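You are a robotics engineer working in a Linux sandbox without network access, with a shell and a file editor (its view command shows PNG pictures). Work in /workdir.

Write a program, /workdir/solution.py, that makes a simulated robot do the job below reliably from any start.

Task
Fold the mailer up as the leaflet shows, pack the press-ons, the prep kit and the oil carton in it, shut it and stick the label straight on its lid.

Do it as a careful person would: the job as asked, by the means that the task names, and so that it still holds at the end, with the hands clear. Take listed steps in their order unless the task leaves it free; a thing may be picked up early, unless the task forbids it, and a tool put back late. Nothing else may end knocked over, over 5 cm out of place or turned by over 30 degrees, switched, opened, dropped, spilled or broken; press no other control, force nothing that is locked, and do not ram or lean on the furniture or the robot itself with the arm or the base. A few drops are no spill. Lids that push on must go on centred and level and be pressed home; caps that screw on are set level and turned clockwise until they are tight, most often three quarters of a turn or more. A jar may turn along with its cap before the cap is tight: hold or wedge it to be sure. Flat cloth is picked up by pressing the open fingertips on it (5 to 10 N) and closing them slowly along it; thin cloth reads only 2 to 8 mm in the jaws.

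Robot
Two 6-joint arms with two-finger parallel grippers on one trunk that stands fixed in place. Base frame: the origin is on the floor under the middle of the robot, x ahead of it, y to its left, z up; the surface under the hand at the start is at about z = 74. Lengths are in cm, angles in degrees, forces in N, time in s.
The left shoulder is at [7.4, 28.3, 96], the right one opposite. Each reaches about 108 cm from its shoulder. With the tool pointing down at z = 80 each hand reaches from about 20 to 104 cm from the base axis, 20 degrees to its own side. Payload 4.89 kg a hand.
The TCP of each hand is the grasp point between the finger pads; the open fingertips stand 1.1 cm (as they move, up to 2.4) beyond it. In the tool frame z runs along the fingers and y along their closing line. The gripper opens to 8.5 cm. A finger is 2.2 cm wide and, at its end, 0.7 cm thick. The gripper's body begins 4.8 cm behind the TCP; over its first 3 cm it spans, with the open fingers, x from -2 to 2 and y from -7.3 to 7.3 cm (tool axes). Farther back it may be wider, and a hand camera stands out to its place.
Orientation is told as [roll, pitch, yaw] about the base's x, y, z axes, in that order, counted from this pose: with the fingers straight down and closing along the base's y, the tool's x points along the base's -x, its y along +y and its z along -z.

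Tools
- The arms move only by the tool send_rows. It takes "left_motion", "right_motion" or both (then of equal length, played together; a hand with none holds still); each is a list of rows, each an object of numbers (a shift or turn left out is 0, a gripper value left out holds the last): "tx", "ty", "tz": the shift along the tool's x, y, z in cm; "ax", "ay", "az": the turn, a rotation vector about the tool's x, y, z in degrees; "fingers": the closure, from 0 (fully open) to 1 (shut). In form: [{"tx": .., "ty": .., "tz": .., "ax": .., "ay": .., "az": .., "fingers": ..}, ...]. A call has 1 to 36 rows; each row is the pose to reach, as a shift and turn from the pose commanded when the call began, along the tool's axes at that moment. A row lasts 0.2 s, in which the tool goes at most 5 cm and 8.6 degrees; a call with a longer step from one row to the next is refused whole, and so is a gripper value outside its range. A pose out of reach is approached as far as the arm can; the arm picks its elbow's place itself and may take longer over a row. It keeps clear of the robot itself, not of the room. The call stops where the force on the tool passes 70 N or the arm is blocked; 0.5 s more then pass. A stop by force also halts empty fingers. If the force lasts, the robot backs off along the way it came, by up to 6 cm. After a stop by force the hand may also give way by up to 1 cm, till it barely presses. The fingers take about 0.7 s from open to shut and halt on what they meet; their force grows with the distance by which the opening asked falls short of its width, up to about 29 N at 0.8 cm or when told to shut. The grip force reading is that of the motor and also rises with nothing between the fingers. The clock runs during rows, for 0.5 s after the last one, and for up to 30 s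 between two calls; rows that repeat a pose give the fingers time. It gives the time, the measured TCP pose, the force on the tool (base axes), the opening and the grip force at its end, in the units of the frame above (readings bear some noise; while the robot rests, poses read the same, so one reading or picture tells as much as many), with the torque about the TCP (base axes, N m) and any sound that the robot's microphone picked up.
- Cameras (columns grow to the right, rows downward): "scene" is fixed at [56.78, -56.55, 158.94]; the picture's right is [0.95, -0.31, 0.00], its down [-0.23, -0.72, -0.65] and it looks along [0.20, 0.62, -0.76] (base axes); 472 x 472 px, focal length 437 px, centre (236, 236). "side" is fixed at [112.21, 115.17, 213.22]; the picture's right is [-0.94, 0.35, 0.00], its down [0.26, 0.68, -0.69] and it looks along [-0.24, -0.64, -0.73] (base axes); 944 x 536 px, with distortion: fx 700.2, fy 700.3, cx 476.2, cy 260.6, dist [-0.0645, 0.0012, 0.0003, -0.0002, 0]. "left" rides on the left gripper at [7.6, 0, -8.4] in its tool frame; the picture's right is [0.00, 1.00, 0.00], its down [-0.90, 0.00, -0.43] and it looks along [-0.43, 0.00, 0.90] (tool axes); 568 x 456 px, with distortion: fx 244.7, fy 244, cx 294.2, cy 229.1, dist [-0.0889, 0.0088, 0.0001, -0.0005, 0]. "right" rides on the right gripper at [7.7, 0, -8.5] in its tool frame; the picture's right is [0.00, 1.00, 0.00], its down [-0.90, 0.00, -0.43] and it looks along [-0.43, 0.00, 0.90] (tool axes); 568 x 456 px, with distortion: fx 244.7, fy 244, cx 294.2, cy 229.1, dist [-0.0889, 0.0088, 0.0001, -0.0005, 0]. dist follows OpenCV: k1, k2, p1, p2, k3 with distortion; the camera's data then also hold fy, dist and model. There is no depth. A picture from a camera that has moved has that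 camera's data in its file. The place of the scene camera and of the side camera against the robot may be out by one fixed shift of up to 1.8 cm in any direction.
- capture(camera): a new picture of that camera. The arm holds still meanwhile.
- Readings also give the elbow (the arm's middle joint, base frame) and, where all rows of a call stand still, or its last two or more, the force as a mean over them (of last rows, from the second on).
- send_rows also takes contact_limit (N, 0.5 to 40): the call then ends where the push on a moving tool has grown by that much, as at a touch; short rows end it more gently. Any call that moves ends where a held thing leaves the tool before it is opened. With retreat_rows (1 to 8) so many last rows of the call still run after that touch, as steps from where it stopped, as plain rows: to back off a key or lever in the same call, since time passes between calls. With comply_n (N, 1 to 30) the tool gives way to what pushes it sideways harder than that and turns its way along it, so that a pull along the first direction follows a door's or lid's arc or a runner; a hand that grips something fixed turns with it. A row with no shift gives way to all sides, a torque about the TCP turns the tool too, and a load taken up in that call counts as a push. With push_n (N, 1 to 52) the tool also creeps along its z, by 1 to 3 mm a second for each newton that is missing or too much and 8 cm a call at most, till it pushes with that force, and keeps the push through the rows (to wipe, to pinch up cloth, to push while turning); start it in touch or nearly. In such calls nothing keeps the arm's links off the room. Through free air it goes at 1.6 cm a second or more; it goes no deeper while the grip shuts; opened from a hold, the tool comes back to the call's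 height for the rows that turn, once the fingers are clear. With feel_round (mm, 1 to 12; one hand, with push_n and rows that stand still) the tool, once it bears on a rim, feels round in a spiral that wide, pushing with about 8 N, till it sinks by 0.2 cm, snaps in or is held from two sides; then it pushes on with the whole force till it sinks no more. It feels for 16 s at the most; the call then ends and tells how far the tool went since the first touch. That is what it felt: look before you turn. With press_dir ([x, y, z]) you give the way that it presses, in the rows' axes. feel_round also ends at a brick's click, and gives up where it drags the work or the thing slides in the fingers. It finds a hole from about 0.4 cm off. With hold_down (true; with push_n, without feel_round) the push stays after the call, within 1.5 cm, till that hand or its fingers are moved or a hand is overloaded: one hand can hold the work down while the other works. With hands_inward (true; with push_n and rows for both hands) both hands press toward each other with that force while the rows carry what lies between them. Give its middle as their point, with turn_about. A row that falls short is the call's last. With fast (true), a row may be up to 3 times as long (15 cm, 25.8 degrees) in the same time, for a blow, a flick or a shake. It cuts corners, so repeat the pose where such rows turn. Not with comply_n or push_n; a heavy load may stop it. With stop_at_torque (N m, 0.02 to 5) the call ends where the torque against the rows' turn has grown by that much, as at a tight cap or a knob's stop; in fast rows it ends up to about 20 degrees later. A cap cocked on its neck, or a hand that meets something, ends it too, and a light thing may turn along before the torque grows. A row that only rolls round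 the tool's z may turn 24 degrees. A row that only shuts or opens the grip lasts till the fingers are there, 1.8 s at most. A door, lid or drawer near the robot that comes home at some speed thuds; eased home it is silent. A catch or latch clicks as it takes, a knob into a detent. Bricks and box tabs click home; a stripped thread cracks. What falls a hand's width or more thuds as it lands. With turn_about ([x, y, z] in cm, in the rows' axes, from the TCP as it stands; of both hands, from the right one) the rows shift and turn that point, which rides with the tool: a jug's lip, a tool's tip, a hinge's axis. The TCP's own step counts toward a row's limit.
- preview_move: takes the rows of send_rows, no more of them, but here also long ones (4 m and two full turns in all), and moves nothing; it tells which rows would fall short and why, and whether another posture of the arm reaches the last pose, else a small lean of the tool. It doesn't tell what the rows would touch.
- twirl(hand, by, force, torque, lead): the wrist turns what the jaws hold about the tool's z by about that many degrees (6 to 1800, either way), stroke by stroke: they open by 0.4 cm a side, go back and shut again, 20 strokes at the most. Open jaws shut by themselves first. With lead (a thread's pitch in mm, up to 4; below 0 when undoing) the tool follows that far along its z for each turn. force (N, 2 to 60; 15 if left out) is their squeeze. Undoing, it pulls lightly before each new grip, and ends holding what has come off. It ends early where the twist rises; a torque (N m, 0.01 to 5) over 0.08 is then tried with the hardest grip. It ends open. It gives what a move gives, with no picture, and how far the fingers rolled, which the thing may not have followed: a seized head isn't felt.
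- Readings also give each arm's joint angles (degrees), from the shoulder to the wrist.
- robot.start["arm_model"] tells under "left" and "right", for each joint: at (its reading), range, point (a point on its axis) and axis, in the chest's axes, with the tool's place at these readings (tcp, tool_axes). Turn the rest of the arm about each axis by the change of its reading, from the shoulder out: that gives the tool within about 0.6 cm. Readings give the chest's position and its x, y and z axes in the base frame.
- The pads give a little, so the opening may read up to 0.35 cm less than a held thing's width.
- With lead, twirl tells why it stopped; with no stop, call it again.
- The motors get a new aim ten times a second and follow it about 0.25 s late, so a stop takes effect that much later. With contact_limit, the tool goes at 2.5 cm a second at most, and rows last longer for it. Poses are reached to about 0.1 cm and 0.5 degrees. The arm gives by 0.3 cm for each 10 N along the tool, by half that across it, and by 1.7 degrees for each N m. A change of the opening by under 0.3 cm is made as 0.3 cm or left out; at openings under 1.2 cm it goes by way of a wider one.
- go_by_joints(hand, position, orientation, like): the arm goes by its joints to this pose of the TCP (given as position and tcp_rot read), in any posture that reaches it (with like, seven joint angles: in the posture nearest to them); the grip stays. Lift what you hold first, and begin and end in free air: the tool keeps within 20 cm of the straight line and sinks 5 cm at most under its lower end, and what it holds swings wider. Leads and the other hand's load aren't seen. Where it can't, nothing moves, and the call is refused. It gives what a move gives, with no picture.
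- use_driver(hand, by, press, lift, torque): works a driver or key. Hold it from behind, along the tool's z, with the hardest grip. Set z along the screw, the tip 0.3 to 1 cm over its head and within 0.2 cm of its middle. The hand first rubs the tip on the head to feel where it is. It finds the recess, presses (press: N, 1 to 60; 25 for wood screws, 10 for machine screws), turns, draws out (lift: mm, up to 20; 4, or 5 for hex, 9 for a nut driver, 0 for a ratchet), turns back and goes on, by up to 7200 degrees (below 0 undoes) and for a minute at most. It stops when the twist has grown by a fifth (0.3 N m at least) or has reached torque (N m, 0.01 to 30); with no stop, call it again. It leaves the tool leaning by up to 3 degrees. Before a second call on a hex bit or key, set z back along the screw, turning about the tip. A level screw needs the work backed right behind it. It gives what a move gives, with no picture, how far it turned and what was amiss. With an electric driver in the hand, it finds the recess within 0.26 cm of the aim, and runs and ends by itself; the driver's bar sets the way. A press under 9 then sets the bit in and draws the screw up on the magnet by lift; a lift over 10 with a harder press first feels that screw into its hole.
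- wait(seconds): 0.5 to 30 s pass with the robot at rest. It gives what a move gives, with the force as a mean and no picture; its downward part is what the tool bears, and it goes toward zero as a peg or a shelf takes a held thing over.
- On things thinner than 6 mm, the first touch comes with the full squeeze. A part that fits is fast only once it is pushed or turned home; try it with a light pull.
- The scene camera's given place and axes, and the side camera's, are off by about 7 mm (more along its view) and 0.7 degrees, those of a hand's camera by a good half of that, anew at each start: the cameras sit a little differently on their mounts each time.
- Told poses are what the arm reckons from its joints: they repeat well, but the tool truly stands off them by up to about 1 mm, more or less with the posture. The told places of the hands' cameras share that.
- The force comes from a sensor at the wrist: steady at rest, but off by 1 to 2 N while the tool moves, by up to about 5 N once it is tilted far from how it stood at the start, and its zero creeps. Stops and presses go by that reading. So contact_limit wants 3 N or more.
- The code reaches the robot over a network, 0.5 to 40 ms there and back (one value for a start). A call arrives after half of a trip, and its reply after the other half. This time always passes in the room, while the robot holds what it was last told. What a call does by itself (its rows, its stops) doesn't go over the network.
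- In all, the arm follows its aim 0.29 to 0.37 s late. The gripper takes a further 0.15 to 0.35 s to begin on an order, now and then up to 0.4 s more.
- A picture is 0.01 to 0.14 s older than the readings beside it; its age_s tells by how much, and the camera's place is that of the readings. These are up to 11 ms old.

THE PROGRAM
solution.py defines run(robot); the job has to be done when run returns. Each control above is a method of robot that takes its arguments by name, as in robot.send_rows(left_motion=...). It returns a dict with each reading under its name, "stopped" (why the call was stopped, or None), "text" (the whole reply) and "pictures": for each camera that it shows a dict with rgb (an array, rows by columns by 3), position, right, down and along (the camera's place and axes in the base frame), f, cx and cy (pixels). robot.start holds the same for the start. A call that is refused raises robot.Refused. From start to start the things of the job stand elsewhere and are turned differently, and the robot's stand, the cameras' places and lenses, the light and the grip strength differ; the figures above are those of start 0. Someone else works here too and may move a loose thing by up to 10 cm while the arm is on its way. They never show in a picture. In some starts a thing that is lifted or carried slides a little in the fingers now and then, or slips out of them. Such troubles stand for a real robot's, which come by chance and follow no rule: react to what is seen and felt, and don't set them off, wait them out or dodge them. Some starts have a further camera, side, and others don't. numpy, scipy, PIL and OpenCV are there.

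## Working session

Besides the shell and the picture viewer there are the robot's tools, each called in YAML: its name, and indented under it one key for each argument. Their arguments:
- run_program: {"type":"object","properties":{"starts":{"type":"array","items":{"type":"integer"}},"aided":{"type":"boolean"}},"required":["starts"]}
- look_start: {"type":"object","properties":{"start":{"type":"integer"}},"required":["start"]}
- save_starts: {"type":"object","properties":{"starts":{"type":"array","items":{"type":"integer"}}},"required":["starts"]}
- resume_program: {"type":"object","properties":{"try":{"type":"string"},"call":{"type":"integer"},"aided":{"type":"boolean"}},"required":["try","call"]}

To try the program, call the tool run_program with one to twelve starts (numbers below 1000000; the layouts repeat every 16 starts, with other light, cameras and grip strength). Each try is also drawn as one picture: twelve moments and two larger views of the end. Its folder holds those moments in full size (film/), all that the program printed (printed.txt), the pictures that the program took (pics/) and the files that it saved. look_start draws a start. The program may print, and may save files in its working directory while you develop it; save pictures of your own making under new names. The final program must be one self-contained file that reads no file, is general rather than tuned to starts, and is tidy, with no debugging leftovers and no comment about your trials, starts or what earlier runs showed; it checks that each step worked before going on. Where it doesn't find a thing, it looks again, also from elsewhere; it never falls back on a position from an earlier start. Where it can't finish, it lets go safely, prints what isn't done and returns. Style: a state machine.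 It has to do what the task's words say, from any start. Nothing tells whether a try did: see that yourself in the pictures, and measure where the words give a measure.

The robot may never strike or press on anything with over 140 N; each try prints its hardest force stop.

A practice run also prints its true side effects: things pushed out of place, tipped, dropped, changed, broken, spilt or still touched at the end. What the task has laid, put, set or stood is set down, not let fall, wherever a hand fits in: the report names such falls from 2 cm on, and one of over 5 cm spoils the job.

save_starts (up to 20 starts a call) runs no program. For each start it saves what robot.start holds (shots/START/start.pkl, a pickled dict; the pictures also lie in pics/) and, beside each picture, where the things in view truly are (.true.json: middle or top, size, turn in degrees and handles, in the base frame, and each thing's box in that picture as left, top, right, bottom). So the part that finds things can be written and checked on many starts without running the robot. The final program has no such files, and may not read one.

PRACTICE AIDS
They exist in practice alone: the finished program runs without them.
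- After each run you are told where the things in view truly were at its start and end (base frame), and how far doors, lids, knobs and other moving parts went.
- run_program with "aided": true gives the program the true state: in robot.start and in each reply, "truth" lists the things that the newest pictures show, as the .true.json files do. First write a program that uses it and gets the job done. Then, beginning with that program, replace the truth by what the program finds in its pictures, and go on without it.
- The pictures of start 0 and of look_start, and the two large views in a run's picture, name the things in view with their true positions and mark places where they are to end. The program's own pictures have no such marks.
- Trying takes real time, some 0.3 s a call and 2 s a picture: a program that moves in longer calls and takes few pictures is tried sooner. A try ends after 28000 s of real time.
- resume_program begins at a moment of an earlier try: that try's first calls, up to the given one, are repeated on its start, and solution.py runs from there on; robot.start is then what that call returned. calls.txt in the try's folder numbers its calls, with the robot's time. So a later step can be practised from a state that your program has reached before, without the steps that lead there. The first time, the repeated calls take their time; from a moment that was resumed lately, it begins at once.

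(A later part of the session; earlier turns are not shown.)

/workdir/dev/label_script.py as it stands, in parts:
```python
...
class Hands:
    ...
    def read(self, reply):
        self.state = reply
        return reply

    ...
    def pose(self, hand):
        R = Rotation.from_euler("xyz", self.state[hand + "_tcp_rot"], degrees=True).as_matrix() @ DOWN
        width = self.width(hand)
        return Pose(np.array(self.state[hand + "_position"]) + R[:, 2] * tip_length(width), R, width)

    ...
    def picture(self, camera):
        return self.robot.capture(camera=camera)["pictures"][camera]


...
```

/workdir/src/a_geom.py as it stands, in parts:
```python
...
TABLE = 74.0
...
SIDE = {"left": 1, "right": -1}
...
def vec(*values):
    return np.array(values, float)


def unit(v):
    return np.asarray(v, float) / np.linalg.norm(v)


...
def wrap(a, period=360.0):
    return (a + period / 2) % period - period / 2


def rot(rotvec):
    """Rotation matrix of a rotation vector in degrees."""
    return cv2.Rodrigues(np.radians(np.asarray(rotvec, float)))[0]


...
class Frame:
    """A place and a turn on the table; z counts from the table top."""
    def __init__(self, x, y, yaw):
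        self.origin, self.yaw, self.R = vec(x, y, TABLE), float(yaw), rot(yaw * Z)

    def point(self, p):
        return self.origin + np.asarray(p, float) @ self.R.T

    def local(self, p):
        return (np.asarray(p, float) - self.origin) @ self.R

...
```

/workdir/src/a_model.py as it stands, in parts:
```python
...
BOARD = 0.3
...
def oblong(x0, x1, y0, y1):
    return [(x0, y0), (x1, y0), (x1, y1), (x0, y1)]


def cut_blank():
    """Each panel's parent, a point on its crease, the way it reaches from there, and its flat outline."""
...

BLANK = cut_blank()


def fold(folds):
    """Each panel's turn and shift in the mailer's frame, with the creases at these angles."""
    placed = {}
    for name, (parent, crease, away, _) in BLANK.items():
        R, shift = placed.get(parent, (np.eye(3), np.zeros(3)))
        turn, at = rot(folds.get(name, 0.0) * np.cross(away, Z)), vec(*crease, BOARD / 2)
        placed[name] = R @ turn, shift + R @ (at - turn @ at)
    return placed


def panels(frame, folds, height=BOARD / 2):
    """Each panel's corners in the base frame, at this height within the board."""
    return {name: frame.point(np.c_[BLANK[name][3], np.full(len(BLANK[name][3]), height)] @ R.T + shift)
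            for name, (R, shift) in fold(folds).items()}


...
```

View /workdir/v/m.png

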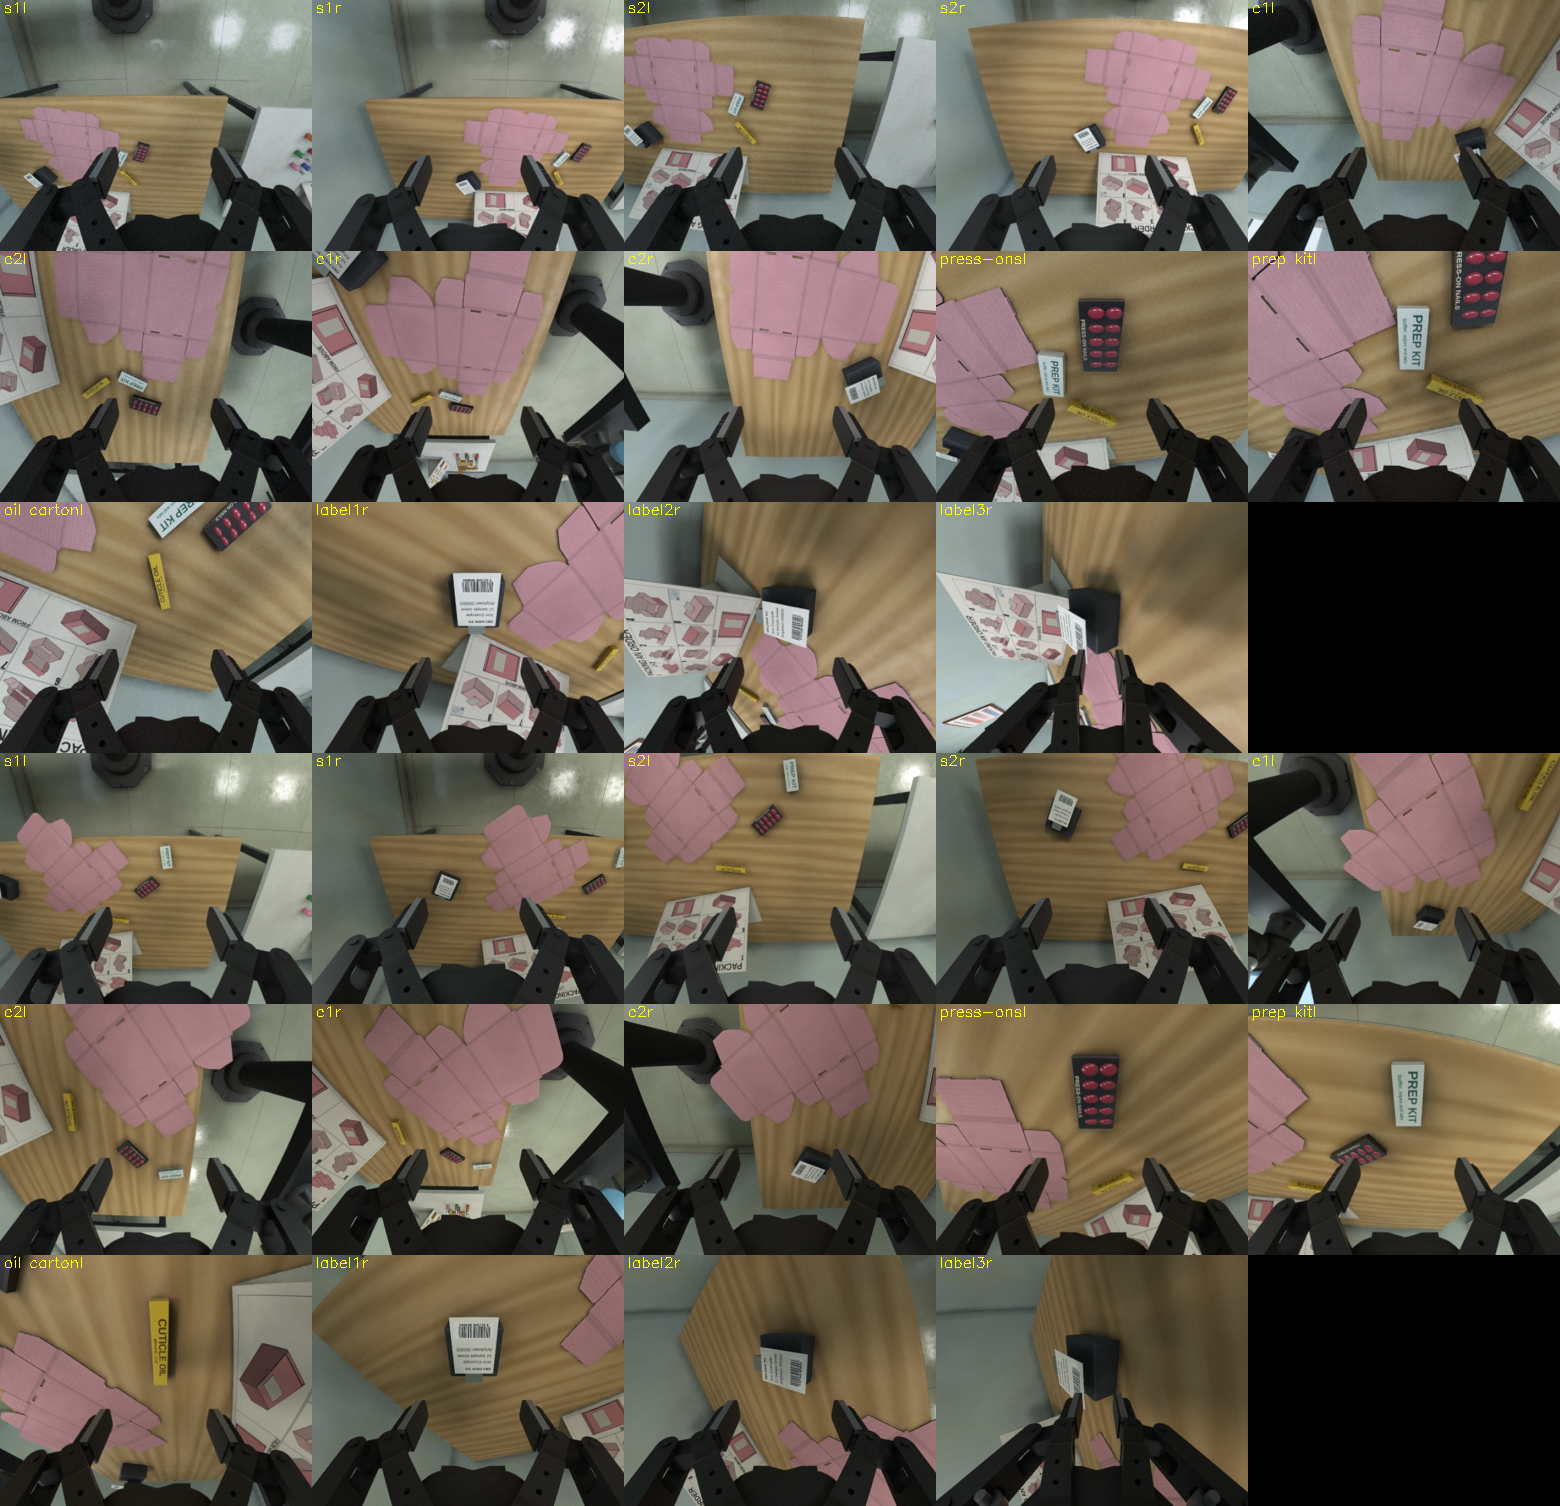

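```bash
cd /workdir && cat > src/a_sight.py <<'E'


# ---------------------------------------------------------------- seeing

# colours as the logarithms of red over green and of blue over green
GREY, WOOD, PINK = vec(0.02, -0.10), vec(0.27, -0.42), vec(0.33, 0.02)
CELL = 0.5
GRID = np.stack(np.meshgrid(np.arange(15, 135, CELL), np.arange(-90, 90, CELL), indexing="ij"), -1)


def ramp(values, low, high):
    return np.clip((values - low) / (high - low), 0, 1).astype(np.float32)


def sample(image, pixels):
    pixels = pixels.astype(np.float32)
    return cv2.remap(image, pixels[..., 0], pixels[..., 1], cv2.INTER_LINEAR)


def sort_colours(rgb, clear):
    """For each kind of surface, how much each pixel looks like it, with the table as the white balance."""
    rgb = cv2.GaussianBlur(rgb.astype(np.float32), (0, 0), 0.7) + 3
    tone, light = np.log(rgb[..., ::2] / rgb[..., 1:2]), rgb.mean(2)
    table = WOOD
    for radius in (0.22, 0.14, 0.1):
        near = clear & (np.linalg.norm(tone - table, axis=2) < radius) & (light > 25)
        table = np.median(tone[near], axis=0) if near.sum() > 3000 else table
    light = light / np.median(light[near] if near.sum() > 3000 else light[clear])
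    shares = (tone - table + WOOD - GREY) @ np.linalg.inv([WOOD - GREY, PINK - GREY])
    woody, pinky = shares[..., 0], shares[..., 1]
    yellow = ramp(woody, 1.3, 2.2) * ramp(-pinky, 0.2, 0.7)
    wood = ramp(woody, 0.25, 0.85) * (1 - yellow)
    pink = ramp(pinky, 0.15, 0.8) * (1 - ramp(pinky, 1.6, 2.2))
    thing = np.clip(1 - wood - pink, 0, 1)
    return {"pink": pink, "wood": wood, "yellow": yellow, "thing": thing, "not wood": 1 - wood,
            "white": thing * (1 - yellow) * ramp(light, 0.55, 1.05), "black": (1 - wood) * (1 - ramp(light, 0.5, 0.8))}


class View:
    """A hand camera's picture, freed from its distortion, with its colours sorted."""

    def __init__(self, hand, picture, mounts):
        self.hand, self.mounts = hand, mounts
        self.told = np.array(picture["position"], float), np.c_[picture["right"], picture["down"], picture["along"]]
        f, (rows, columns) = picture["f"], picture["rgb"].shape[:2]
        lens = vec([f, 0, picture["cx"]], [0, picture.get("fy", f), picture["cy"]], [0, 0, 1])
        self.f, self.centre = f, vec(columns, rows) * 0.6
        ideal = vec([f, 0, self.centre[0]], [0, f, self.centre[1]], [0, 0, 1])
        u, v = cv2.initUndistortRectifyMap(lens, np.array(picture.get("dist", np.zeros(5))), None, ideal,
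                                           (int(1.2 * columns), int(0.96 * rows)), cv2.CV_32FC1)
        fingers = v - lens[1, 2] > 0.09 * f + 0.5 * np.maximum(0, np.abs(u - lens[0, 2]) - 0.37 * f)
        clear = (u > 1) & (u < columns - 2) & (v > 1) & ~fingers
        self.clear = clear.astype(np.float32)
        self.paint = sort_colours(cv2.remap(picture["rgb"], u, v, cv2.INTER_CUBIC), clear)

    def place(self):
        """The camera's true place and axes: as told, corrected by how it sits on its mount."""
        (position, R), mount = self.told, self.mounts[self.hand]
        return position + R @ mount[:3], R @ rot(mount[3:])

    def project(self, points):
        position, R = self.place()
        seen = (points - position) @ R
        return self.centre + self.f * seen[..., :2] / np.maximum(seen[..., 2:], 1.0)

    def silhouette(self, faces, shrink=1):
        mask = np.zeros((self.clear.shape[0] // shrink, self.clear.shape[1] // shrink), np.uint8)
        corners = np.round(16 * ((self.project(np.vstack(faces)) + 0.5) / shrink - 0.5)).astype(np.int32)
        for face in np.split(corners, np.cumsum([len(face) for face in faces])[:-1]):
            cv2.fillPoly(mask, [face], 1, shift=4)
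        return mask


def top_view(views, paint, height):
    """How much each cell of a level plane over the table looks like this paint."""
    points = np.dstack([GRID, np.full(GRID.shape[:2], TABLE + height)])
    total, weights = 0.0, 1e-9
    for view in views:
        pixels, offset = view.project(points), view.place()[0] - points
        weight = sample(view.clear, pixels) * (offset[..., 2] / np.linalg.norm(offset, axis=2)) ** 4
        total, weights = total + weight * sample(view.paint[paint], pixels), weights + weight
    return (total / weights).astype(np.float32)


def match(inside, around, outlines, yaws, allowed=True, rim=1.5):
    """Where a flat shape fits a top view best: `inside` is high on it and `around` low on a rim round it."""
    half = int((np.linalg.norm(np.vstack(outlines), axis=1).max() + rim) / CELL) + 2
    best = -np.inf, None
    for yaw in yaws:
        shape = np.zeros((2 * half + 1, 2 * half + 1), np.uint8)
        for outline in outlines:
            cells = np.asarray(outline) @ rot(yaw * Z)[:2, :2].T / CELL + half
            cv2.fillPoly(shape, [np.round(16 * cells[:, ::-1]).astype(np.int32)], 1, shift=4)
        ring = cv2.dilate(shape, np.ones((3, 3), np.uint8), iterations=int(rim / CELL)) - shape
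        score = (cv2.filter2D(inside, -1, shape / shape.sum(), borderType=cv2.BORDER_CONSTANT)
                 - cv2.filter2D(around, -1, ring / ring.sum(), borderType=cv2.BORDER_CONSTANT))
        cell = np.unravel_index(np.argmax(np.where(allowed, score, -1)), score.shape)
        if score[cell] > best[0]:
            best = float(score[cell]), Frame(*GRID[cell], yaw)
    return best


def overlap(views, paint, other):
    """A function that tells how well faces cover the pixels of `paint` and keep off those of `other`."""
    shrink = 3
    gains = []
    for view in views:
        rows, columns = (n // shrink for n in view.clear.shape)
        gain = view.clear * (1.25 * view.paint[paint] - 0.75 * view.paint[other] - 0.25)
        gains.append(gain[:rows * shrink, :columns * shrink].reshape(rows, shrink, columns, shrink).mean((1, 3)))
    return lambda faces: sum(float((gain * view.silhouette(faces, shrink)).sum()) for view, gain in zip(views, gains))


def climb(score, values, steps, halvings=3):
    """Raises the score by trying steps along each value, then finer ones."""
    values, best = np.array(values, float), score(values)
    for moves in (np.diag(steps) / 2 ** i for i in range(halvings + 1)):
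        better = True
        while better:
            better = False
            for move in np.vstack([moves, -moves]):
                while (tried := score(values + move)) > best:
                    values, best, better = values + move, tried, True
    return values, best


def find_edges(view, faces, paint, reach):
    """Follows the outline of the faces and looks across it for the paint's edge.

    Gives the outline's points as blends of the corners, their outward normals, the pixels where the
    edge was found, and how many points were in view.
    """
    pixels, mask = view.project(np.vstack(faces)), view.silhouette(faces).astype(np.float32)
    ends = np.cumsum([len(face) for face in faces])
    following = np.arange(1, ends[-1] + 1)
    following[ends - 1] = np.r_[0, ends[:-1]]
    along = pixels[following] - pixels
    lengths = np.linalg.norm(along, axis=1)
    counts = np.minimum(lengths // 4, 40).astype(int)
    first = np.repeat(np.arange(len(pixels)), counts)
    share = np.concatenate([(np.arange(n) + 0.5) / max(n, 1) for n in counts])
    blends = np.zeros((len(first), len(pixels)))
    blends[np.arange(len(first)), first], blends[np.arange(len(first)), following[first]] = 1 - share, share
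    at, normals = view.project(blends @ np.vstack(faces)), along[first, ::-1] * [1, -1] / lengths[first, None]
    offsets = np.arange(-reach - 3, reach + 3.1, 0.5)
    if not len(at):
        return blends, normals, at, 0
    sides = sample(mask, at[:, None] + vec(-2.5, 2.5)[:, None] * normals[:, None])
    normals *= np.where(sides[:, 0] > sides[:, 1], 1, -1)[:, None]
    lines = at[:, None] + offsets[:, None] * normals[:, None]
    outer = (np.abs(sides[:, 0] - sides[:, 1]) > 0.9) & (sample(view.clear, lines).min(1) > 0.9)
    kernel = vec(0.5, 1, 1, 1, 1, 0.5, 0, -0.5, -1, -1, -1, -1, -0.5)[None] / 5
    drop = cv2.filter2D(sample(view.paint[paint], lines), -1, kernel, borderType=cv2.BORDER_REPLICATE)
    peak = np.argmax((drop * (1 - 0.4 * np.abs(offsets) / reach))[:, 6:-6], axis=1) + 6
    window = peak[:, None] + np.arange(-4, 5)
    drops = np.take_along_axis(drop, window, 1)
    weights = np.maximum(drops - 0.6 * drops.max(1, keepdims=True), 0) + 1e-9
    found = at + normals * ((weights * offsets[window]).sum(1) / weights.sum(1))[:, None]
    good = outer & (drops.max(1) > 0.35)
    return blends[good], normals[good], found[good], int(outer.sum())


def fit(views, shape, paint, values, spread, reaches=(8, 4, 2)):
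    """Lays the outline of shape(values, eye) on the paint's edges in all views.

    Gives the values and the share of the outline that was found where it should be.
    """
    guess = values = np.array(values, float)
    for reach in reaches:
        edges = [find_edges(view, shape(values, view.place()[0]), paint, reach) for view in views]

        def misses(trial):
            parts = [((view.project(blends @ np.vstack(shape(trial, view.place()[0]))) - found) * normals).sum(1)
                     for view, (blends, normals, found, _) in zip(views, edges)]
            return np.concatenate(parts)

        for _ in range(2):
            miss = misses(values)
            slopes = np.transpose([(misses(values + 0.01 * step) - miss) / 0.01 for step in np.diag(spread)])
            change = np.zeros(len(values))
            for _ in range(5):
                weights = 0.3 / (1 + ((miss + slopes @ change) / (0.25 * reach + 0.2)) ** 2)
                change = -np.linalg.solve(slopes.T * weights @ slopes + np.eye(len(values)),
                                          slopes.T * weights @ miss + (values - guess) / spread)
            values = values + change * spread
    return values, float((np.abs(misses(values)) < 1.5).sum() / max(20, sum(edge[3] for edge in edges)))


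def block(frame, size, height=0.0):
    """The faces of a box whose underside lies at this height."""
    low = frame.point(np.c_[oblong(-size[0] / 2, size[0] / 2, -size[1] / 2, size[1] / 2), np.full(4, height)])
    high = low + size[2] * Z
    return [high] + [np.array([low[i - 1], low[i], high[i], high[i - 1]]) for i in range(4)]


def board_faces(frame, folds, eye):
    """The mailer's panels by the faces that they turn to the eye."""
    faces = []
    for name, (R, shift) in fold(folds).items():
        middle, normal = frame.point(OUTLINES[name] @ R.T + shift), frame.R @ R[:, 2]
        faces.append(middle + normal * BOARD / 2 * np.sign((eye - middle[0]) @ normal))
    return faces
E
python3 - <<'E'
s=open('/workdir/src/a_model.py').read()
s=s.replace('''BLANK = cut_blank()
''','''BLANK = cut_blank()
OUTLINES = {name: np.c_[outline, np.full(len(outline), BOARD / 2)] for name, (*_, outline) in BLANK.items()}
''')
s=s.replace('''def panels(frame, folds, height=BOARD / 2):
    """Each panel's corners in the base frame, at this height within the board."""
    return {name: frame.point(np.c_[BLANK[name][3], np.full(len(BLANK[name][3]), height)] @ R.T + shift)
            for name, (R, shift) in fold(folds).items()}
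''','''def panels(frame, folds):
    """Each panel's corners in the base frame."""
    return {name: frame.point(OUTLINES[name] @ R.T + shift) for name, (R, shift) in fold(folds).items()}
''')
s=s.replace('''        turn, at = rot(folds.get(name, 0.0) * np.cross(away, Z)), vec(*crease, BOARD / 2)
        placed[name] = R @ turn, shift + R @ (at - turn @ at)
''','''        if folds.get(name):
            turn, at = rot(folds[name] * vec(away[1], -away[0], 0)), vec(*crease, BOARD / 2)
            R, shift = R @ turn, shift + R @ (at - turn @ at)
        placed[name] = R, shift
''')
open('/workdir/src/a_model.py','w').write(s)
E
cat > dev/t1.py <<'E'
import pickle,time,sys
exec(open('src/a_geom.py').read()+open('src/a_model.py').read()+open('src/a_sight.py').read())
np.set_printoptions(precision=2,suppress=True,linewidth=160)
ims=[]
for s in (16,20,23,26,28,29,30,31):
    D,T=pickle.load(open(f'runs/039_start{s}/data.pkl','rb')); t0=time.time()
    mounts={h:np.zeros(6) for h in SIDE}
    V=[View(h,p,mounts) for t,h,p in D[:8]]; t1=time.time()
    pink=top_view(V[:4],'pink',0.3)
    sc,F=match(pink,pink,[o[:,:2] for o in OUTLINES.values()],range(0,360,6)); t2=time.time()
    def shape(v,eye):
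        mounts['left'],mounts['right']=v[3:9],v[9:15]
        return board_faces(Frame(*v[:3]),{},eye)
    v,q=fit(V,shape,'pink',[*F.origin[:2],F.yaw]+[0]*12,vec(2,2,5,*[0.3]*12),(12,8,4,2,2)); shape(v,Z)
    m=T['mailer']
    print(s,f'{sc:.2f} q{q:.2f}',v[:2]-m['centre'][:2],f"{wrap(v[2]-m['yaw']):.2f}",v[3:9],v[9:],f'{t1-t0:.1f} {t2-t1:.1f} {time.time()-t2:.1f}')
    singles=[]
    for w in V:
        u,q=fit([w],lambda v,eye:board_faces(Frame(*v),{},eye),'pink',v[:3],vec(2,2,5)); singles.append(u-v[:3])
    print('    single-view rms',np.sqrt(np.mean(np.square(singles),0)))
    pickle.dump((mounts,v[:3]),open(f'v/mounts{s}.pkl','wb'))
    ims.append(np.dstack([top_view(V[:4],'white',1.5),top_view(V[:4],'wood',0)*0.6+top_view(V[:4],'yellow',1.5)*0.4,pink])[::-1,::-1])
cv2.imwrite('v/m.png',np.vstack([np.hstack(ims[k:k+4]) for k in (0,4)])*255)
E
python3 dev/t1.py
```

```text
16 0.91 q0.91 [-0.01 -0.08] 0.36 [-0.03  0.1   0.02  0.1  -0.07 -0.5 ] [ 0.07  0.23  0.46 -0.07  0.42  0.03] 0.3 0.4 0.3
    single-view rms [0.15 0.09 0.1 ]
20 0.88 q0.92 [0.04 0.03] 0.15 [-0.09 -0.26  0.25 -0.05  0.16 -0.02] [ 0.36  0.15  0.3  -0.24  0.33 -0.06] 0.3 0.4 0.3
    single-view rms [0.1  0.11 0.07]
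23 0.86 q0.93 [0.03 0.05] -0.05 [-0.22  0.15 -0.1  -0.25 -0.05 -0.34] [-0.06 -0.52 -0.35  0.03 -0.38 -0.17] 0.3 0.4 0.3
    single-view rms [0.16 0.06 0.05]
26 0.90 q0.92 [ 0.02 -0.05] 0.42 [-0.01 -0.26  0.6   0.29  0.06 -0.04] [ 0.14 -0.01 -0.88  0.05 -0.01  0.07] 0.3 0.4 0.3
    single-view rms [0.09 0.07 0.07]
28 0.85 q0.86 [ 0.09 -0.18] -0.41 [ 0.19 -0.74 -0.33  0.09  0.01 -0.36] [-0.11 -0.27 -0.02  0.32 -0.05  0.2 ] 0.3 0.4 0.3
    single-view rms [0.05 0.09 0.12]
29 0.82 q0.87 [-0.06  0.15] 0.12 [-0.37 -0.05  0.4   0.09 -0.06  0.3 ] [-0.07  0.06 -0.39 -0.14  0.02  0.05] 0.3 0.4 0.3
    single-view rms [0.1  0.05 0.1 ]
30 0.86 q0.91 [0.1  0.15] -0.16 [-0.27 -0.17 -0.45  0.11  0.45  0.04] [ 0.12  0.33 -0.96  0.06 -0.    0.21] 0.3 0.4 0.3
    single-view rms [0.07 0.08 0.08]
31 0.89 q0.87 [-0.02 -0.  ] -0.03 [ 0.26 -0.37  0.36  0.04 -0.01 -0.03] [ 0.    0.29  0.15 -0.38 -0.02  0.06] 0.3 0.4 0.4
    single-view rms [0.08 0.08 0.09][ WARN:0@9.301] global loadsave.cpp:1063 imwrite_ Unsupported depth image for selected encoder is fallbacked to CV_8U.
```

View /workdir/v/m.png

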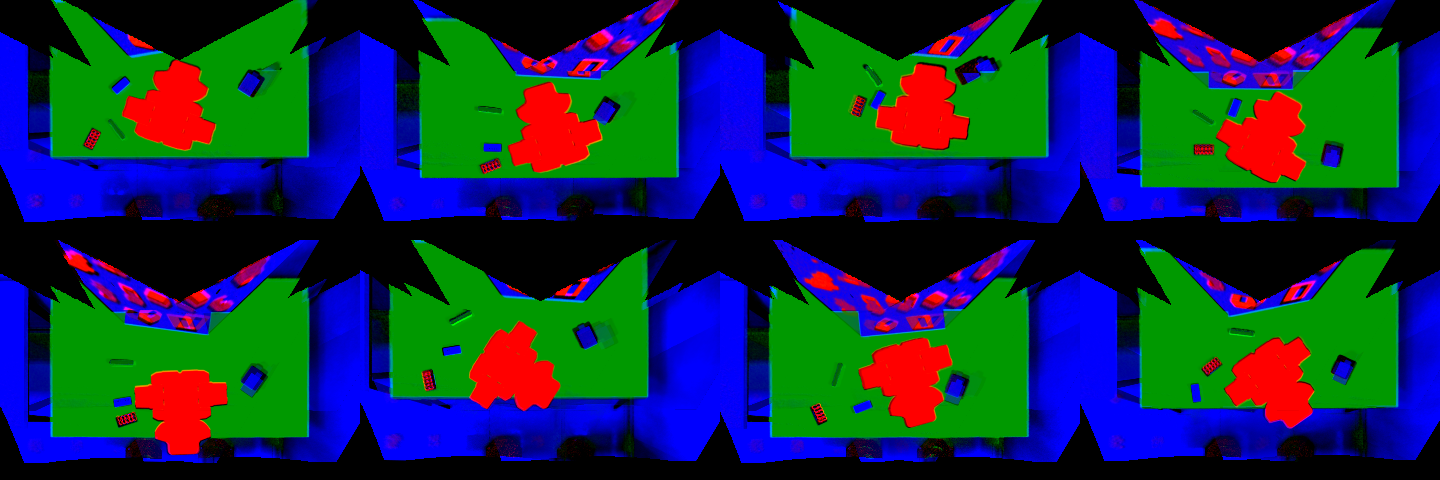

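```bash
cd /workdir && cat > dev/t2.py <<'E'
import pickle,time,sys
exec(open('src/a_geom.py').read()+open('src/a_model.py').read()+open('src/a_sight.py').read())
np.set_printoptions(precision=2,suppress=True,linewidth=160)
res={}
names=[(n,i) for n,o in OUTLINES.items() for i in range(len(o))]
acc=0;wt=0
from collections import defaultdict
R=defaultdict(list); byface=defaultdict(list)
for s in (16,20,23,26,28,29,30,31):
    D,T=pickle.load(open(f'runs/039_start{s}/data.pkl','rb'))
    mounts,v=pickle.load(open(f'v/mounts{s}.pkl','rb'))
    for t,h,p in D[2:8]:
        w=View(h,p,mounts); F=Frame(*v); faces=board_faces(F,{},w.place()[0])
        b,n,f,_=find_edges(w,faces,'pink',3); P=b@np.vstack(faces)
        pos,Rc=w.place(); d=np.c_[(f-w.centre)/w.f,np.ones(len(f))]@Rc.T; Q=pos+d*((74.3-pos[2])/d[:,2:])
        C=np.vstack(faces)
        for k in range(len(P)):
            i,j=np.nonzero(b[k])[0]; i,j=(i,j) if j==i+1 else (j,i)
            e=unit(np.cross(C[j]-C[i],Z)); 
            if (w.project(P[k]+e)-w.project(P[k]))@n[k]<0: e=-e
            r=(Q[k]-P[k])@e; R[names[i]].append(r); byface[round(float(unit(pos-P[k])@e)*4)].append(r)
for k,r in R.items():
    if len(r)>60 and not k[0].startswith('left'): print(k,OUTLINES[k[0]][k[1]][:2],len(r),f'{np.median(r):.2f}')
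for k in sorted(byface): print(k/4,len(byface[k]),f'{np.median(byface[k]):.2f}')
E
python3 dev/t2.py
```

```text
('front', 0) [ -9.   -12.37] 1260 0.01
('tuck', 0) [ 7.7  23.84] 219 0.07
('tuck', 1) [ 7.7 27.7] 73 0.07
('tuck', 2) [ 7.1 29.1] 87 0.06
('tuck', 3) [ 5.6  29.79] 717 -0.03
('right front ear', 2) [14.5 -6.5] 220 0.01
('right front ear', 3) [ 14.5  -10.55] 154 0.02
('right front ear', 4) [ 12.   -11.95] 182 0.04
('right back ear', 2) [14.5  6.5] 258 -0.02
('right back ear', 3) [14.5  10.55] 181 0.06
('right back ear', 4) [12.   11.95] 206 0.12
('right wing', 1) [ 9.5  13.05] 106 0.19
('right wing', 2) [11. 14.] 142 0.16
('right wing', 3) [12.5 15.7] 140 0.16
('right wing', 4) [13.75 17.7 ] 195 0.04
('right wing', 5) [13.75 21.3 ] 370 -0.01
('right outer', 0) [ 9.33 -6.05] 76 0.02
('right outer', 2) [15.84  6.05] 85 0.09
('right inner', 0) [16.51 -5.65] 269 0.01
('right inner', 1) [22.85 -5.35] 371 0.07
('right inner', 2) [22.85  5.35] 333 0.07
('tuck', 5) [-7.1 29.1] 66 0.14
('tuck', 6) [-7.7 27.7] 195 0.12
('tuck', 4) [-5.6  29.79] 77 0.09
-0.75 858 -0.00
-0.5 3132 0.01
-0.25 2671 0.03
0.0 1815 0.07
0.25 1052 0.12
0.5 208 0.24
```

```bash
cd /workdir && python3 - <<'E'
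s=open('src/a_sight.py').read()
s=s.replace('''    thing = np.clip(1 - wood - pink, 0, 1)
''','''    thing = np.clip(1 - wood - pink, 0, 1)
    pink *= ramp(light / (cv2.dilate(light * pink, np.ones((5, 5))) + 1e-3), 0.3, 0.85)  # not the dark cut edges
''')
s+='''

# ---------------------------------------------------------------- finding things

GOODS = {"press-ons": (10.0, 5.2, 1.7), "prep kit": (8.5, 3.6, 1.6), "oil carton": (11.5, 2.0, 1.8)}
GOODS_PAINT = {"press-ons": "black", "prep kit": "white", "oil carton": "yellow"}
LABEL, LABEL_Z = (6.0, 8.5, 0.0), 7.5
FEEDER, FEEDER_BEHIND = (9.0, 9.5, 4.5), 2.75
LEAFLET_WIDTH, LEAFLET_TOP = 42.0, vec(0, 13.4, 26.5)


def rectangle(size):
    return oblong(-size[0] / 2, size[0] / 2, -size[1] / 2, size[1] / 2)


def find_table(views):
    """The table's near edge and its right and left ends, or None."""
    count, labels, stats, _ = cv2.connectedComponentsWithStats((top_view(views, "wood", 0) > 0.6).astype(np.uint8))
    if count < 2 or stats[1:, 4].max() * CELL ** 2 < 2500:
        return None
    top = labels == 1 + np.argmax(stats[1:, 4])
    near = np.percentile(GRID[np.argmax(top[:, top.any(0)], axis=0), 0, 0], 25)
    across = GRID[top & (GRID[..., 0] < near + 25)][:, 1]
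    return float(near), float(np.percentile(across, 0.2)), float(np.percentile(across, 99.8))


def on_table(table, margin=0.0):
    near, right, left = table
    return (GRID[..., 0] > near + margin) & (GRID[..., 1] > right + margin) & (GRID[..., 1] < left - margin)


def within(frame, radius):
    return np.linalg.norm(GRID - frame.origin[:2], axis=2) < radius


def find_blank(views):
    pink = top_view(views, "pink", BOARD)
    score, frame = match(pink, pink, [outline[:, :2] for outline in OUTLINES.values()], range(0, 360, 6))
    return frame if score > 0.55 else None


def find_leaflet(views, table):
    """A frame in the middle of the leaflet's foot, its y pointing back under the sheet, or None."""
    solid = top_view(views, "not wood", 0)
    inner = np.where(on_table(table, 3), solid, 0).astype(np.float32)
    shapes = [oblong(-LEAFLET_WIDTH / 2, LEAFLET_WIDTH / 2, 0, 4)]
    score, frame = match(inner - top_view(views, "pink", 0) / 4, solid, shapes, range(-130, -49, 2), rim=1.0)
    return frame if score > 0.25 else None


def find_good(views, name, allowed, height=0.0, paint="thing"):
    """Where one of the goods lies, or None."""
    size = GOODS[name]
    thing, own = (top_view(views, kind, height + size[2] - 0.3) for kind in (paint, GOODS_PAINT[name]))
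    score, frame = match((thing + own) / 2, (thing + own) / 2, [rectangle(size)], range(0, 180, 6), allowed)
    if score < 0.2:
        return None
    values, quality = fit(views, lambda v, eye: block(Frame(*v), size, height), paint, frame.values, vec(1, 1, 8), (5, 3, 2))
    return (Frame(*values), score, quality) if quality > 0.4 else None


def find_label(views, allowed):
    """The label on its feeder, its y pointing from the free end to the feeder's post, or None."""
    white = top_view(views, "white", LABEL_Z)
    feeder = cv2.blur(top_view(views, "black", FEEDER[2] / 2), (25, 25)) > 0.1
    score, frame = match(white, white, [rectangle(LABEL)], range(0, 180, 6), allowed & feeder, rim=1.0)
    if score < 0.2:
        return None
    covers = overlap(views, "thing", "wood")
    turned = Frame(*frame.origin[:2], frame.yaw + 180)
    frame = max(frame, turned, key=lambda label: covers(block(label.shifted(0, FEEDER_BEHIND), FEEDER)))
    values, quality = fit(views, lambda v, eye: block(Frame(*v), LABEL, LABEL_Z)[:1], "white", frame.values, vec(1, 1, 8), (5, 3, 2))
    return (Frame(*values), score, quality) if quality > 0.4 else None
'''
s=s.replace("np.c_[oblong(-size[0] / 2, size[0] / 2, -size[1] / 2, size[1] / 2), np.full(4, height)]","np.c_[rectangle(size), np.full(4, height)]")
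open('src/a_sight.py','w').write(s)
s=open('src/a_geom.py').read()
s=s.replace('''        self.origin, self.yaw, self.R = vec(x, y, TABLE), float(yaw), rot(yaw * Z)
''','''        self.origin, self.yaw, self.R = vec(x, y, TABLE), float(wrap(yaw)), rot(yaw * Z)
        self.values = vec(x, y, self.yaw)

    def shifted(self, x, y, turn=0.0):
        return Frame(*self.point([x, y, 0])[:2], self.yaw + turn)
''')
open('src/a_geom.py','w').write(s)
E
python3 dev/t1.py 2>&1 | cut -c1-60 | grep -v WARN; python3 dev/t2.py | tail -6
cat > dev/t3.py <<'E'
import pickle,time,sys
exec(open('src/a_geom.py').read()+open('src/a_model.py').read()+open('src/a_sight.py').read())
np.set_printoptions(precision=2,suppress=True,linewidth=160)
def err(r,t,per):
    if r is None: return 'NONE'
    F,sc,q=r; return f"({F.origin[0]-t['centre'][0]:.2f},{F.origin[1]-t['centre'][1]:.2f},{wrap(F.yaw-t['yaw'],per):.1f} s{sc:.2f} q{q:.2f})"
for s in (16,20,23,26,28,29,30,31):
    D,T=pickle.load(open(f'runs/039_start{s}/data.pkl','rb'))
    mounts,v=pickle.load(open(f'v/mounts{s}.pkl','rb'))
    V=[View(h,p,mounts) for t,h,p in D]; t0=time.time()
    table=find_table(V[:4]); L=find_leaflet(V[:4],table)
    lt=T.get('packing leaflet')
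    print(s,np.array(table),L and L.values, lt and Frame(*lt['centre'][:2],lt['yaw']).shifted(0,-9.65).values)
    ok=on_table(table,1)
    if L: 
        loc=L.local(np.dstack([GRID,GRID[...,0]*0])); ok&=~((loc[...,1]>-1)&(np.abs(loc[...,0])<23+loc[...,1]))
    print('   far ',*[err(find_good(V[:4],n,ok),T[n],180) for n in GOODS],err(find_label(V[:4],ok),T['label'],360),f'{time.time()-t0:.1f}s')
    print('   near',*[err(find_good([V[8+i]],n,within(Frame(*T[n]['centre'][:2],0),12)),T[n],180) for i,n in enumerate(GOODS)],*[err(find_label([w],within(Frame(*T['label']['centre'][:2],0),12)),T['label'],360) for w in V[11:14]])
E
python3 dev/t3.py
```

```text
16 0.91 q0.93 [-0.01 -0.08] 0.37 [-0.03  0.1   0.02  0.09 -0
    single-view rms [0.15 0.08 0.1 ]
20 0.88 q0.93 [0.04 0.03] 0.13 [-0.09 -0.27  0.24 -0.07  0.1
    single-view rms [0.1  0.1  0.06]
23 0.86 q0.94 [0.03 0.05] -0.04 [-0.22  0.14 -0.11 -0.26 -0.
    single-view rms [0.15 0.06 0.05]
26 0.90 q0.93 [ 0.02 -0.04] 0.43 [-0.02 -0.25  0.6   0.29  0
    single-view rms [0.09 0.07 0.07]
28 0.86 q0.95 [ 0.13 -0.18] -0.41 [ 0.14 -0.69 -0.4   0.09  
    single-view rms [0.04 0.08 0.11]
29 0.83 q0.92 [-0.04  0.15] 0.12 [-0.36 -0.05  0.36  0.07 -0
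    single-view rms [0.1  0.06 0.13]
30 0.86 q0.92 [0.1  0.15] -0.17 [-0.28 -0.18 -0.46  0.1   0.
    single-view rms [0.07 0.08 0.08]
31 0.89 q0.92 [ 0.03 -0.  ] -0.00 [ 0.26 -0.36  0.3   0.02  
    single-view rms [0.08 0.08 0.09]
-0.75 858 0.01
-0.5 3131 0.01
-0.25 2676 0.03
0.0 1820 0.07
0.25 1054 0.11
0.5 210 0.22
16 [ 56.  -64.5  64.5] [ 116.   31. -118.] [110.4    4.72 -80.  ]
   far  (0.06,-0.35,0.7 s0.50 q0.64) (-0.09,0.04,0.5 s0.85 q0.95) (0.14,-0.13,-0.4 s0.76 q0.91) (0.01,0.05,1.1 s0.83 q0.67) 1.2s
   near (-0.27,0.09,0.5 s0.64 q0.59) (0.03,-0.09,0.3 s0.91 q1.00) (0.23,0.15,-0.1 s0.81 q0.82) (1.77,-1.15,0.5 s0.54 q0.52) (0.12,-0.08,0.6 s0.78 q0.91) (-0.02,-0.00,0.2 s0.67 q0.61)
20 [ 46.  -69.5  59.5] [112. -50. -50.] None
   far  (-0.19,-0.17,-0.9 s0.46 q0.48) (-0.05,0.13,0.2 s0.82 q0.96) (0.07,0.07,0.0 s0.77 q0.69) (-0.01,0.13,-0.5 s0.82 q0.72) 1.2s
   near (0.05,0.21,-0.3 s0.58 q0.82) (-0.04,0.23,-0.3 s0.80 q0.96) (0.05,0.33,0.4 s0.79 q0.70) NONE (0.00,-0.02,0.1 s0.79 q0.89) NONE
23 [ 56.  -74.   54.5] [121.5 -40.5 -62. ] [107.89  -9.06 -95.  ]
   far  (15.71,-51.80,43.5 s0.54 q0.50) (-0.00,-0.00,-0.3 s0.86 q0.86) (0.02,-0.06,-0.9 s0.71 q0.92) (-0.13,0.17,-1.7 s0.84 q0.79) 1.2s
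   near (-0.37,0.25,0.0 s0.59 q0.66) (-0.01,-0.01,-0.4 s0.89 q0.91) (0.07,-0.01,-0.6 s0.82 q0.89) NONE (0.01,-0.02,0.0 s0.72 q0.86) NONE
26 [ 41.  -69.5  59.5] [ 90.5   4.5 -90. ] [ 90.55   4.57 -91.  ]
   far  (-0.12,-0.16,0.7 s0.52 q0.49) (0.04,-0.07,0.4 s0.86 q0.95) (0.03,-0.12,0.5 s0.77 q0.87) (0.23,0.21,-0.4 s0.75 q0.52) 1.2s
   near (-0.11,-0.30,0.3 s0.62 q0.62) (0.02,-0.13,-0.1 s0.86 q0.98) (0.13,0.00,-0.3 s0.72 q0.76) NONE (-0.04,0.13,-0.2 s0.74 q0.76) NONE
28 [ 36.  -64.5  64.5] [ 90.5   6.5 -98. ] [ 90.34   6.84 -98.  ]
   far  (-0.04,-0.05,0.0 s0.54 q0.69) (-0.03,-0.08,0.2 s0.85 q0.88) (0.04,-0.09,0.7 s0.78 q0.71) (0.00,-0.03,-0.1 s0.82 q0.75) 1.2s
   near (-0.17,0.49,0.4 s0.52 q0.76) (0.12,-0.24,-0.4 s0.86 q1.00) (0.12,0.16,-0.1 s0.78 q0.75) NONE (0.00,-0.12,0.4 s0.76 q0.86) (1.48,-1.19,0.3 s0.62 q0.49)
29 [ 56.  -54.5  74.5] [111.  -23.5 -64. ] None
   far  (-0.04,-0.10,0.1 s0.45 q0.43) (0.04,0.11,0.6 s0.89 q0.78) (-0.31,-0.17,-0.1 s0.76 q0.89) (-0.03,0.29,-0.6 s0.86 q0.88) 1.2s
   near (-0.27,0.04,-0.2 s0.62 q0.83) (0.10,0.02,0.4 s0.87 q0.94) (0.12,-0.01,-0.6 s0.82 q0.90) NONE (0.01,0.01,0.1 s0.82 q0.89) (-0.20,-0.15,0.5 s0.55 q0.60)
30 [ 36.  -64.5  64.5] [ 123.5   45.5 -116. ] None
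   far  (-0.18,-0.02,0.3 s0.49 q0.54) (0.12,0.01,0.5 s0.85 q0.58) (-0.00,0.01,0.2 s0.79 q0.92) (0.12,0.29,0.1 s0.80 q0.61) 1.3s
   near (-0.33,-0.10,-0.2 s0.60 q0.81) (0.14,0.01,0.3 s0.89 q0.89) (0.04,0.02,0.1 s0.79 q0.66) NONE (-0.01,0.16,0.0 s0.80 q0.90) (-0.29,0.18,0.2 s0.62 q0.64)
31 [ 51.  -69.5  59.5] [110.5 -21.5 -62. ] [101.03  -5.34 -79.  ]
   far  (61.23,-85.05,-34.2 s0.58 q0.45) (-0.04,-0.18,-0.3 s0.86 q0.62) (-0.06,0.02,0.3 s0.75 q0.83) (-0.08,0.01,0.1 s0.83 q0.85) 1.3s
   near (-0.27,0.37,0.1 s0.62 q0.67) (0.02,0.08,0.2 s0.86 q0.80) (0.04,-0.16,-0.0 s0.81 q0.65) (1.79,-0.87,-0.4 s0.56 q0.53) (-0.09,-0.02,0.1 s0.81 q0.90) (-0.31,0.01,0.2 s0.67 q0.72)
```

```bash
cd /workdir && cat > dev/t4.py <<'E'
import pickle,time,sys
src=open('src/a_sight.py').read().replace('return {"pink": pink,','return {"pinky":pinky/4,"woody":woody/3+0.3,"light":light/2,"rgb":rgb/255,"pink": pink,')
exec(open('src/a_geom.py').read()+open('src/a_model.py').read()+src)
rows=[]
for s,k,n in ((16,8,'press-ons'),(28,8,'press-ons'),(28,2,'press-ons'),(23,9,'prep kit'),(30,10,'oil carton'),(20,11,'label'),(26,12,'label')):
    D,T=pickle.load(open(f'runs/039_start{s}/data.pkl','rb')); mounts,v=pickle.load(open(f'v/mounts{s}.pkl','rb'))
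    w=View(D[k][1],D[k][2],mounts); c=w.project(np.array(T[n]['centre'])).astype(int)
    row=[]
    for p in ('rgb','pinky','woody','light','thing','black','white','yellow'):
        im=w.paint[p]; im=im[...,::-1] if im.ndim==3 else np.dstack([im]*3)
        im=cv2.copyMakeBorder(im.astype(np.float32),90,90,90,90,0)[c[1]:c[1]+180,c[0]:c[0]+180]; row.append(im)
    rows.append(np.hstack(row))
cv2.imwrite('v/m.png',(np.clip(np.vstack(rows),0,1)*255).astype(np.uint8))
E
python3 dev/t4.py
```

```text
(no output)
```

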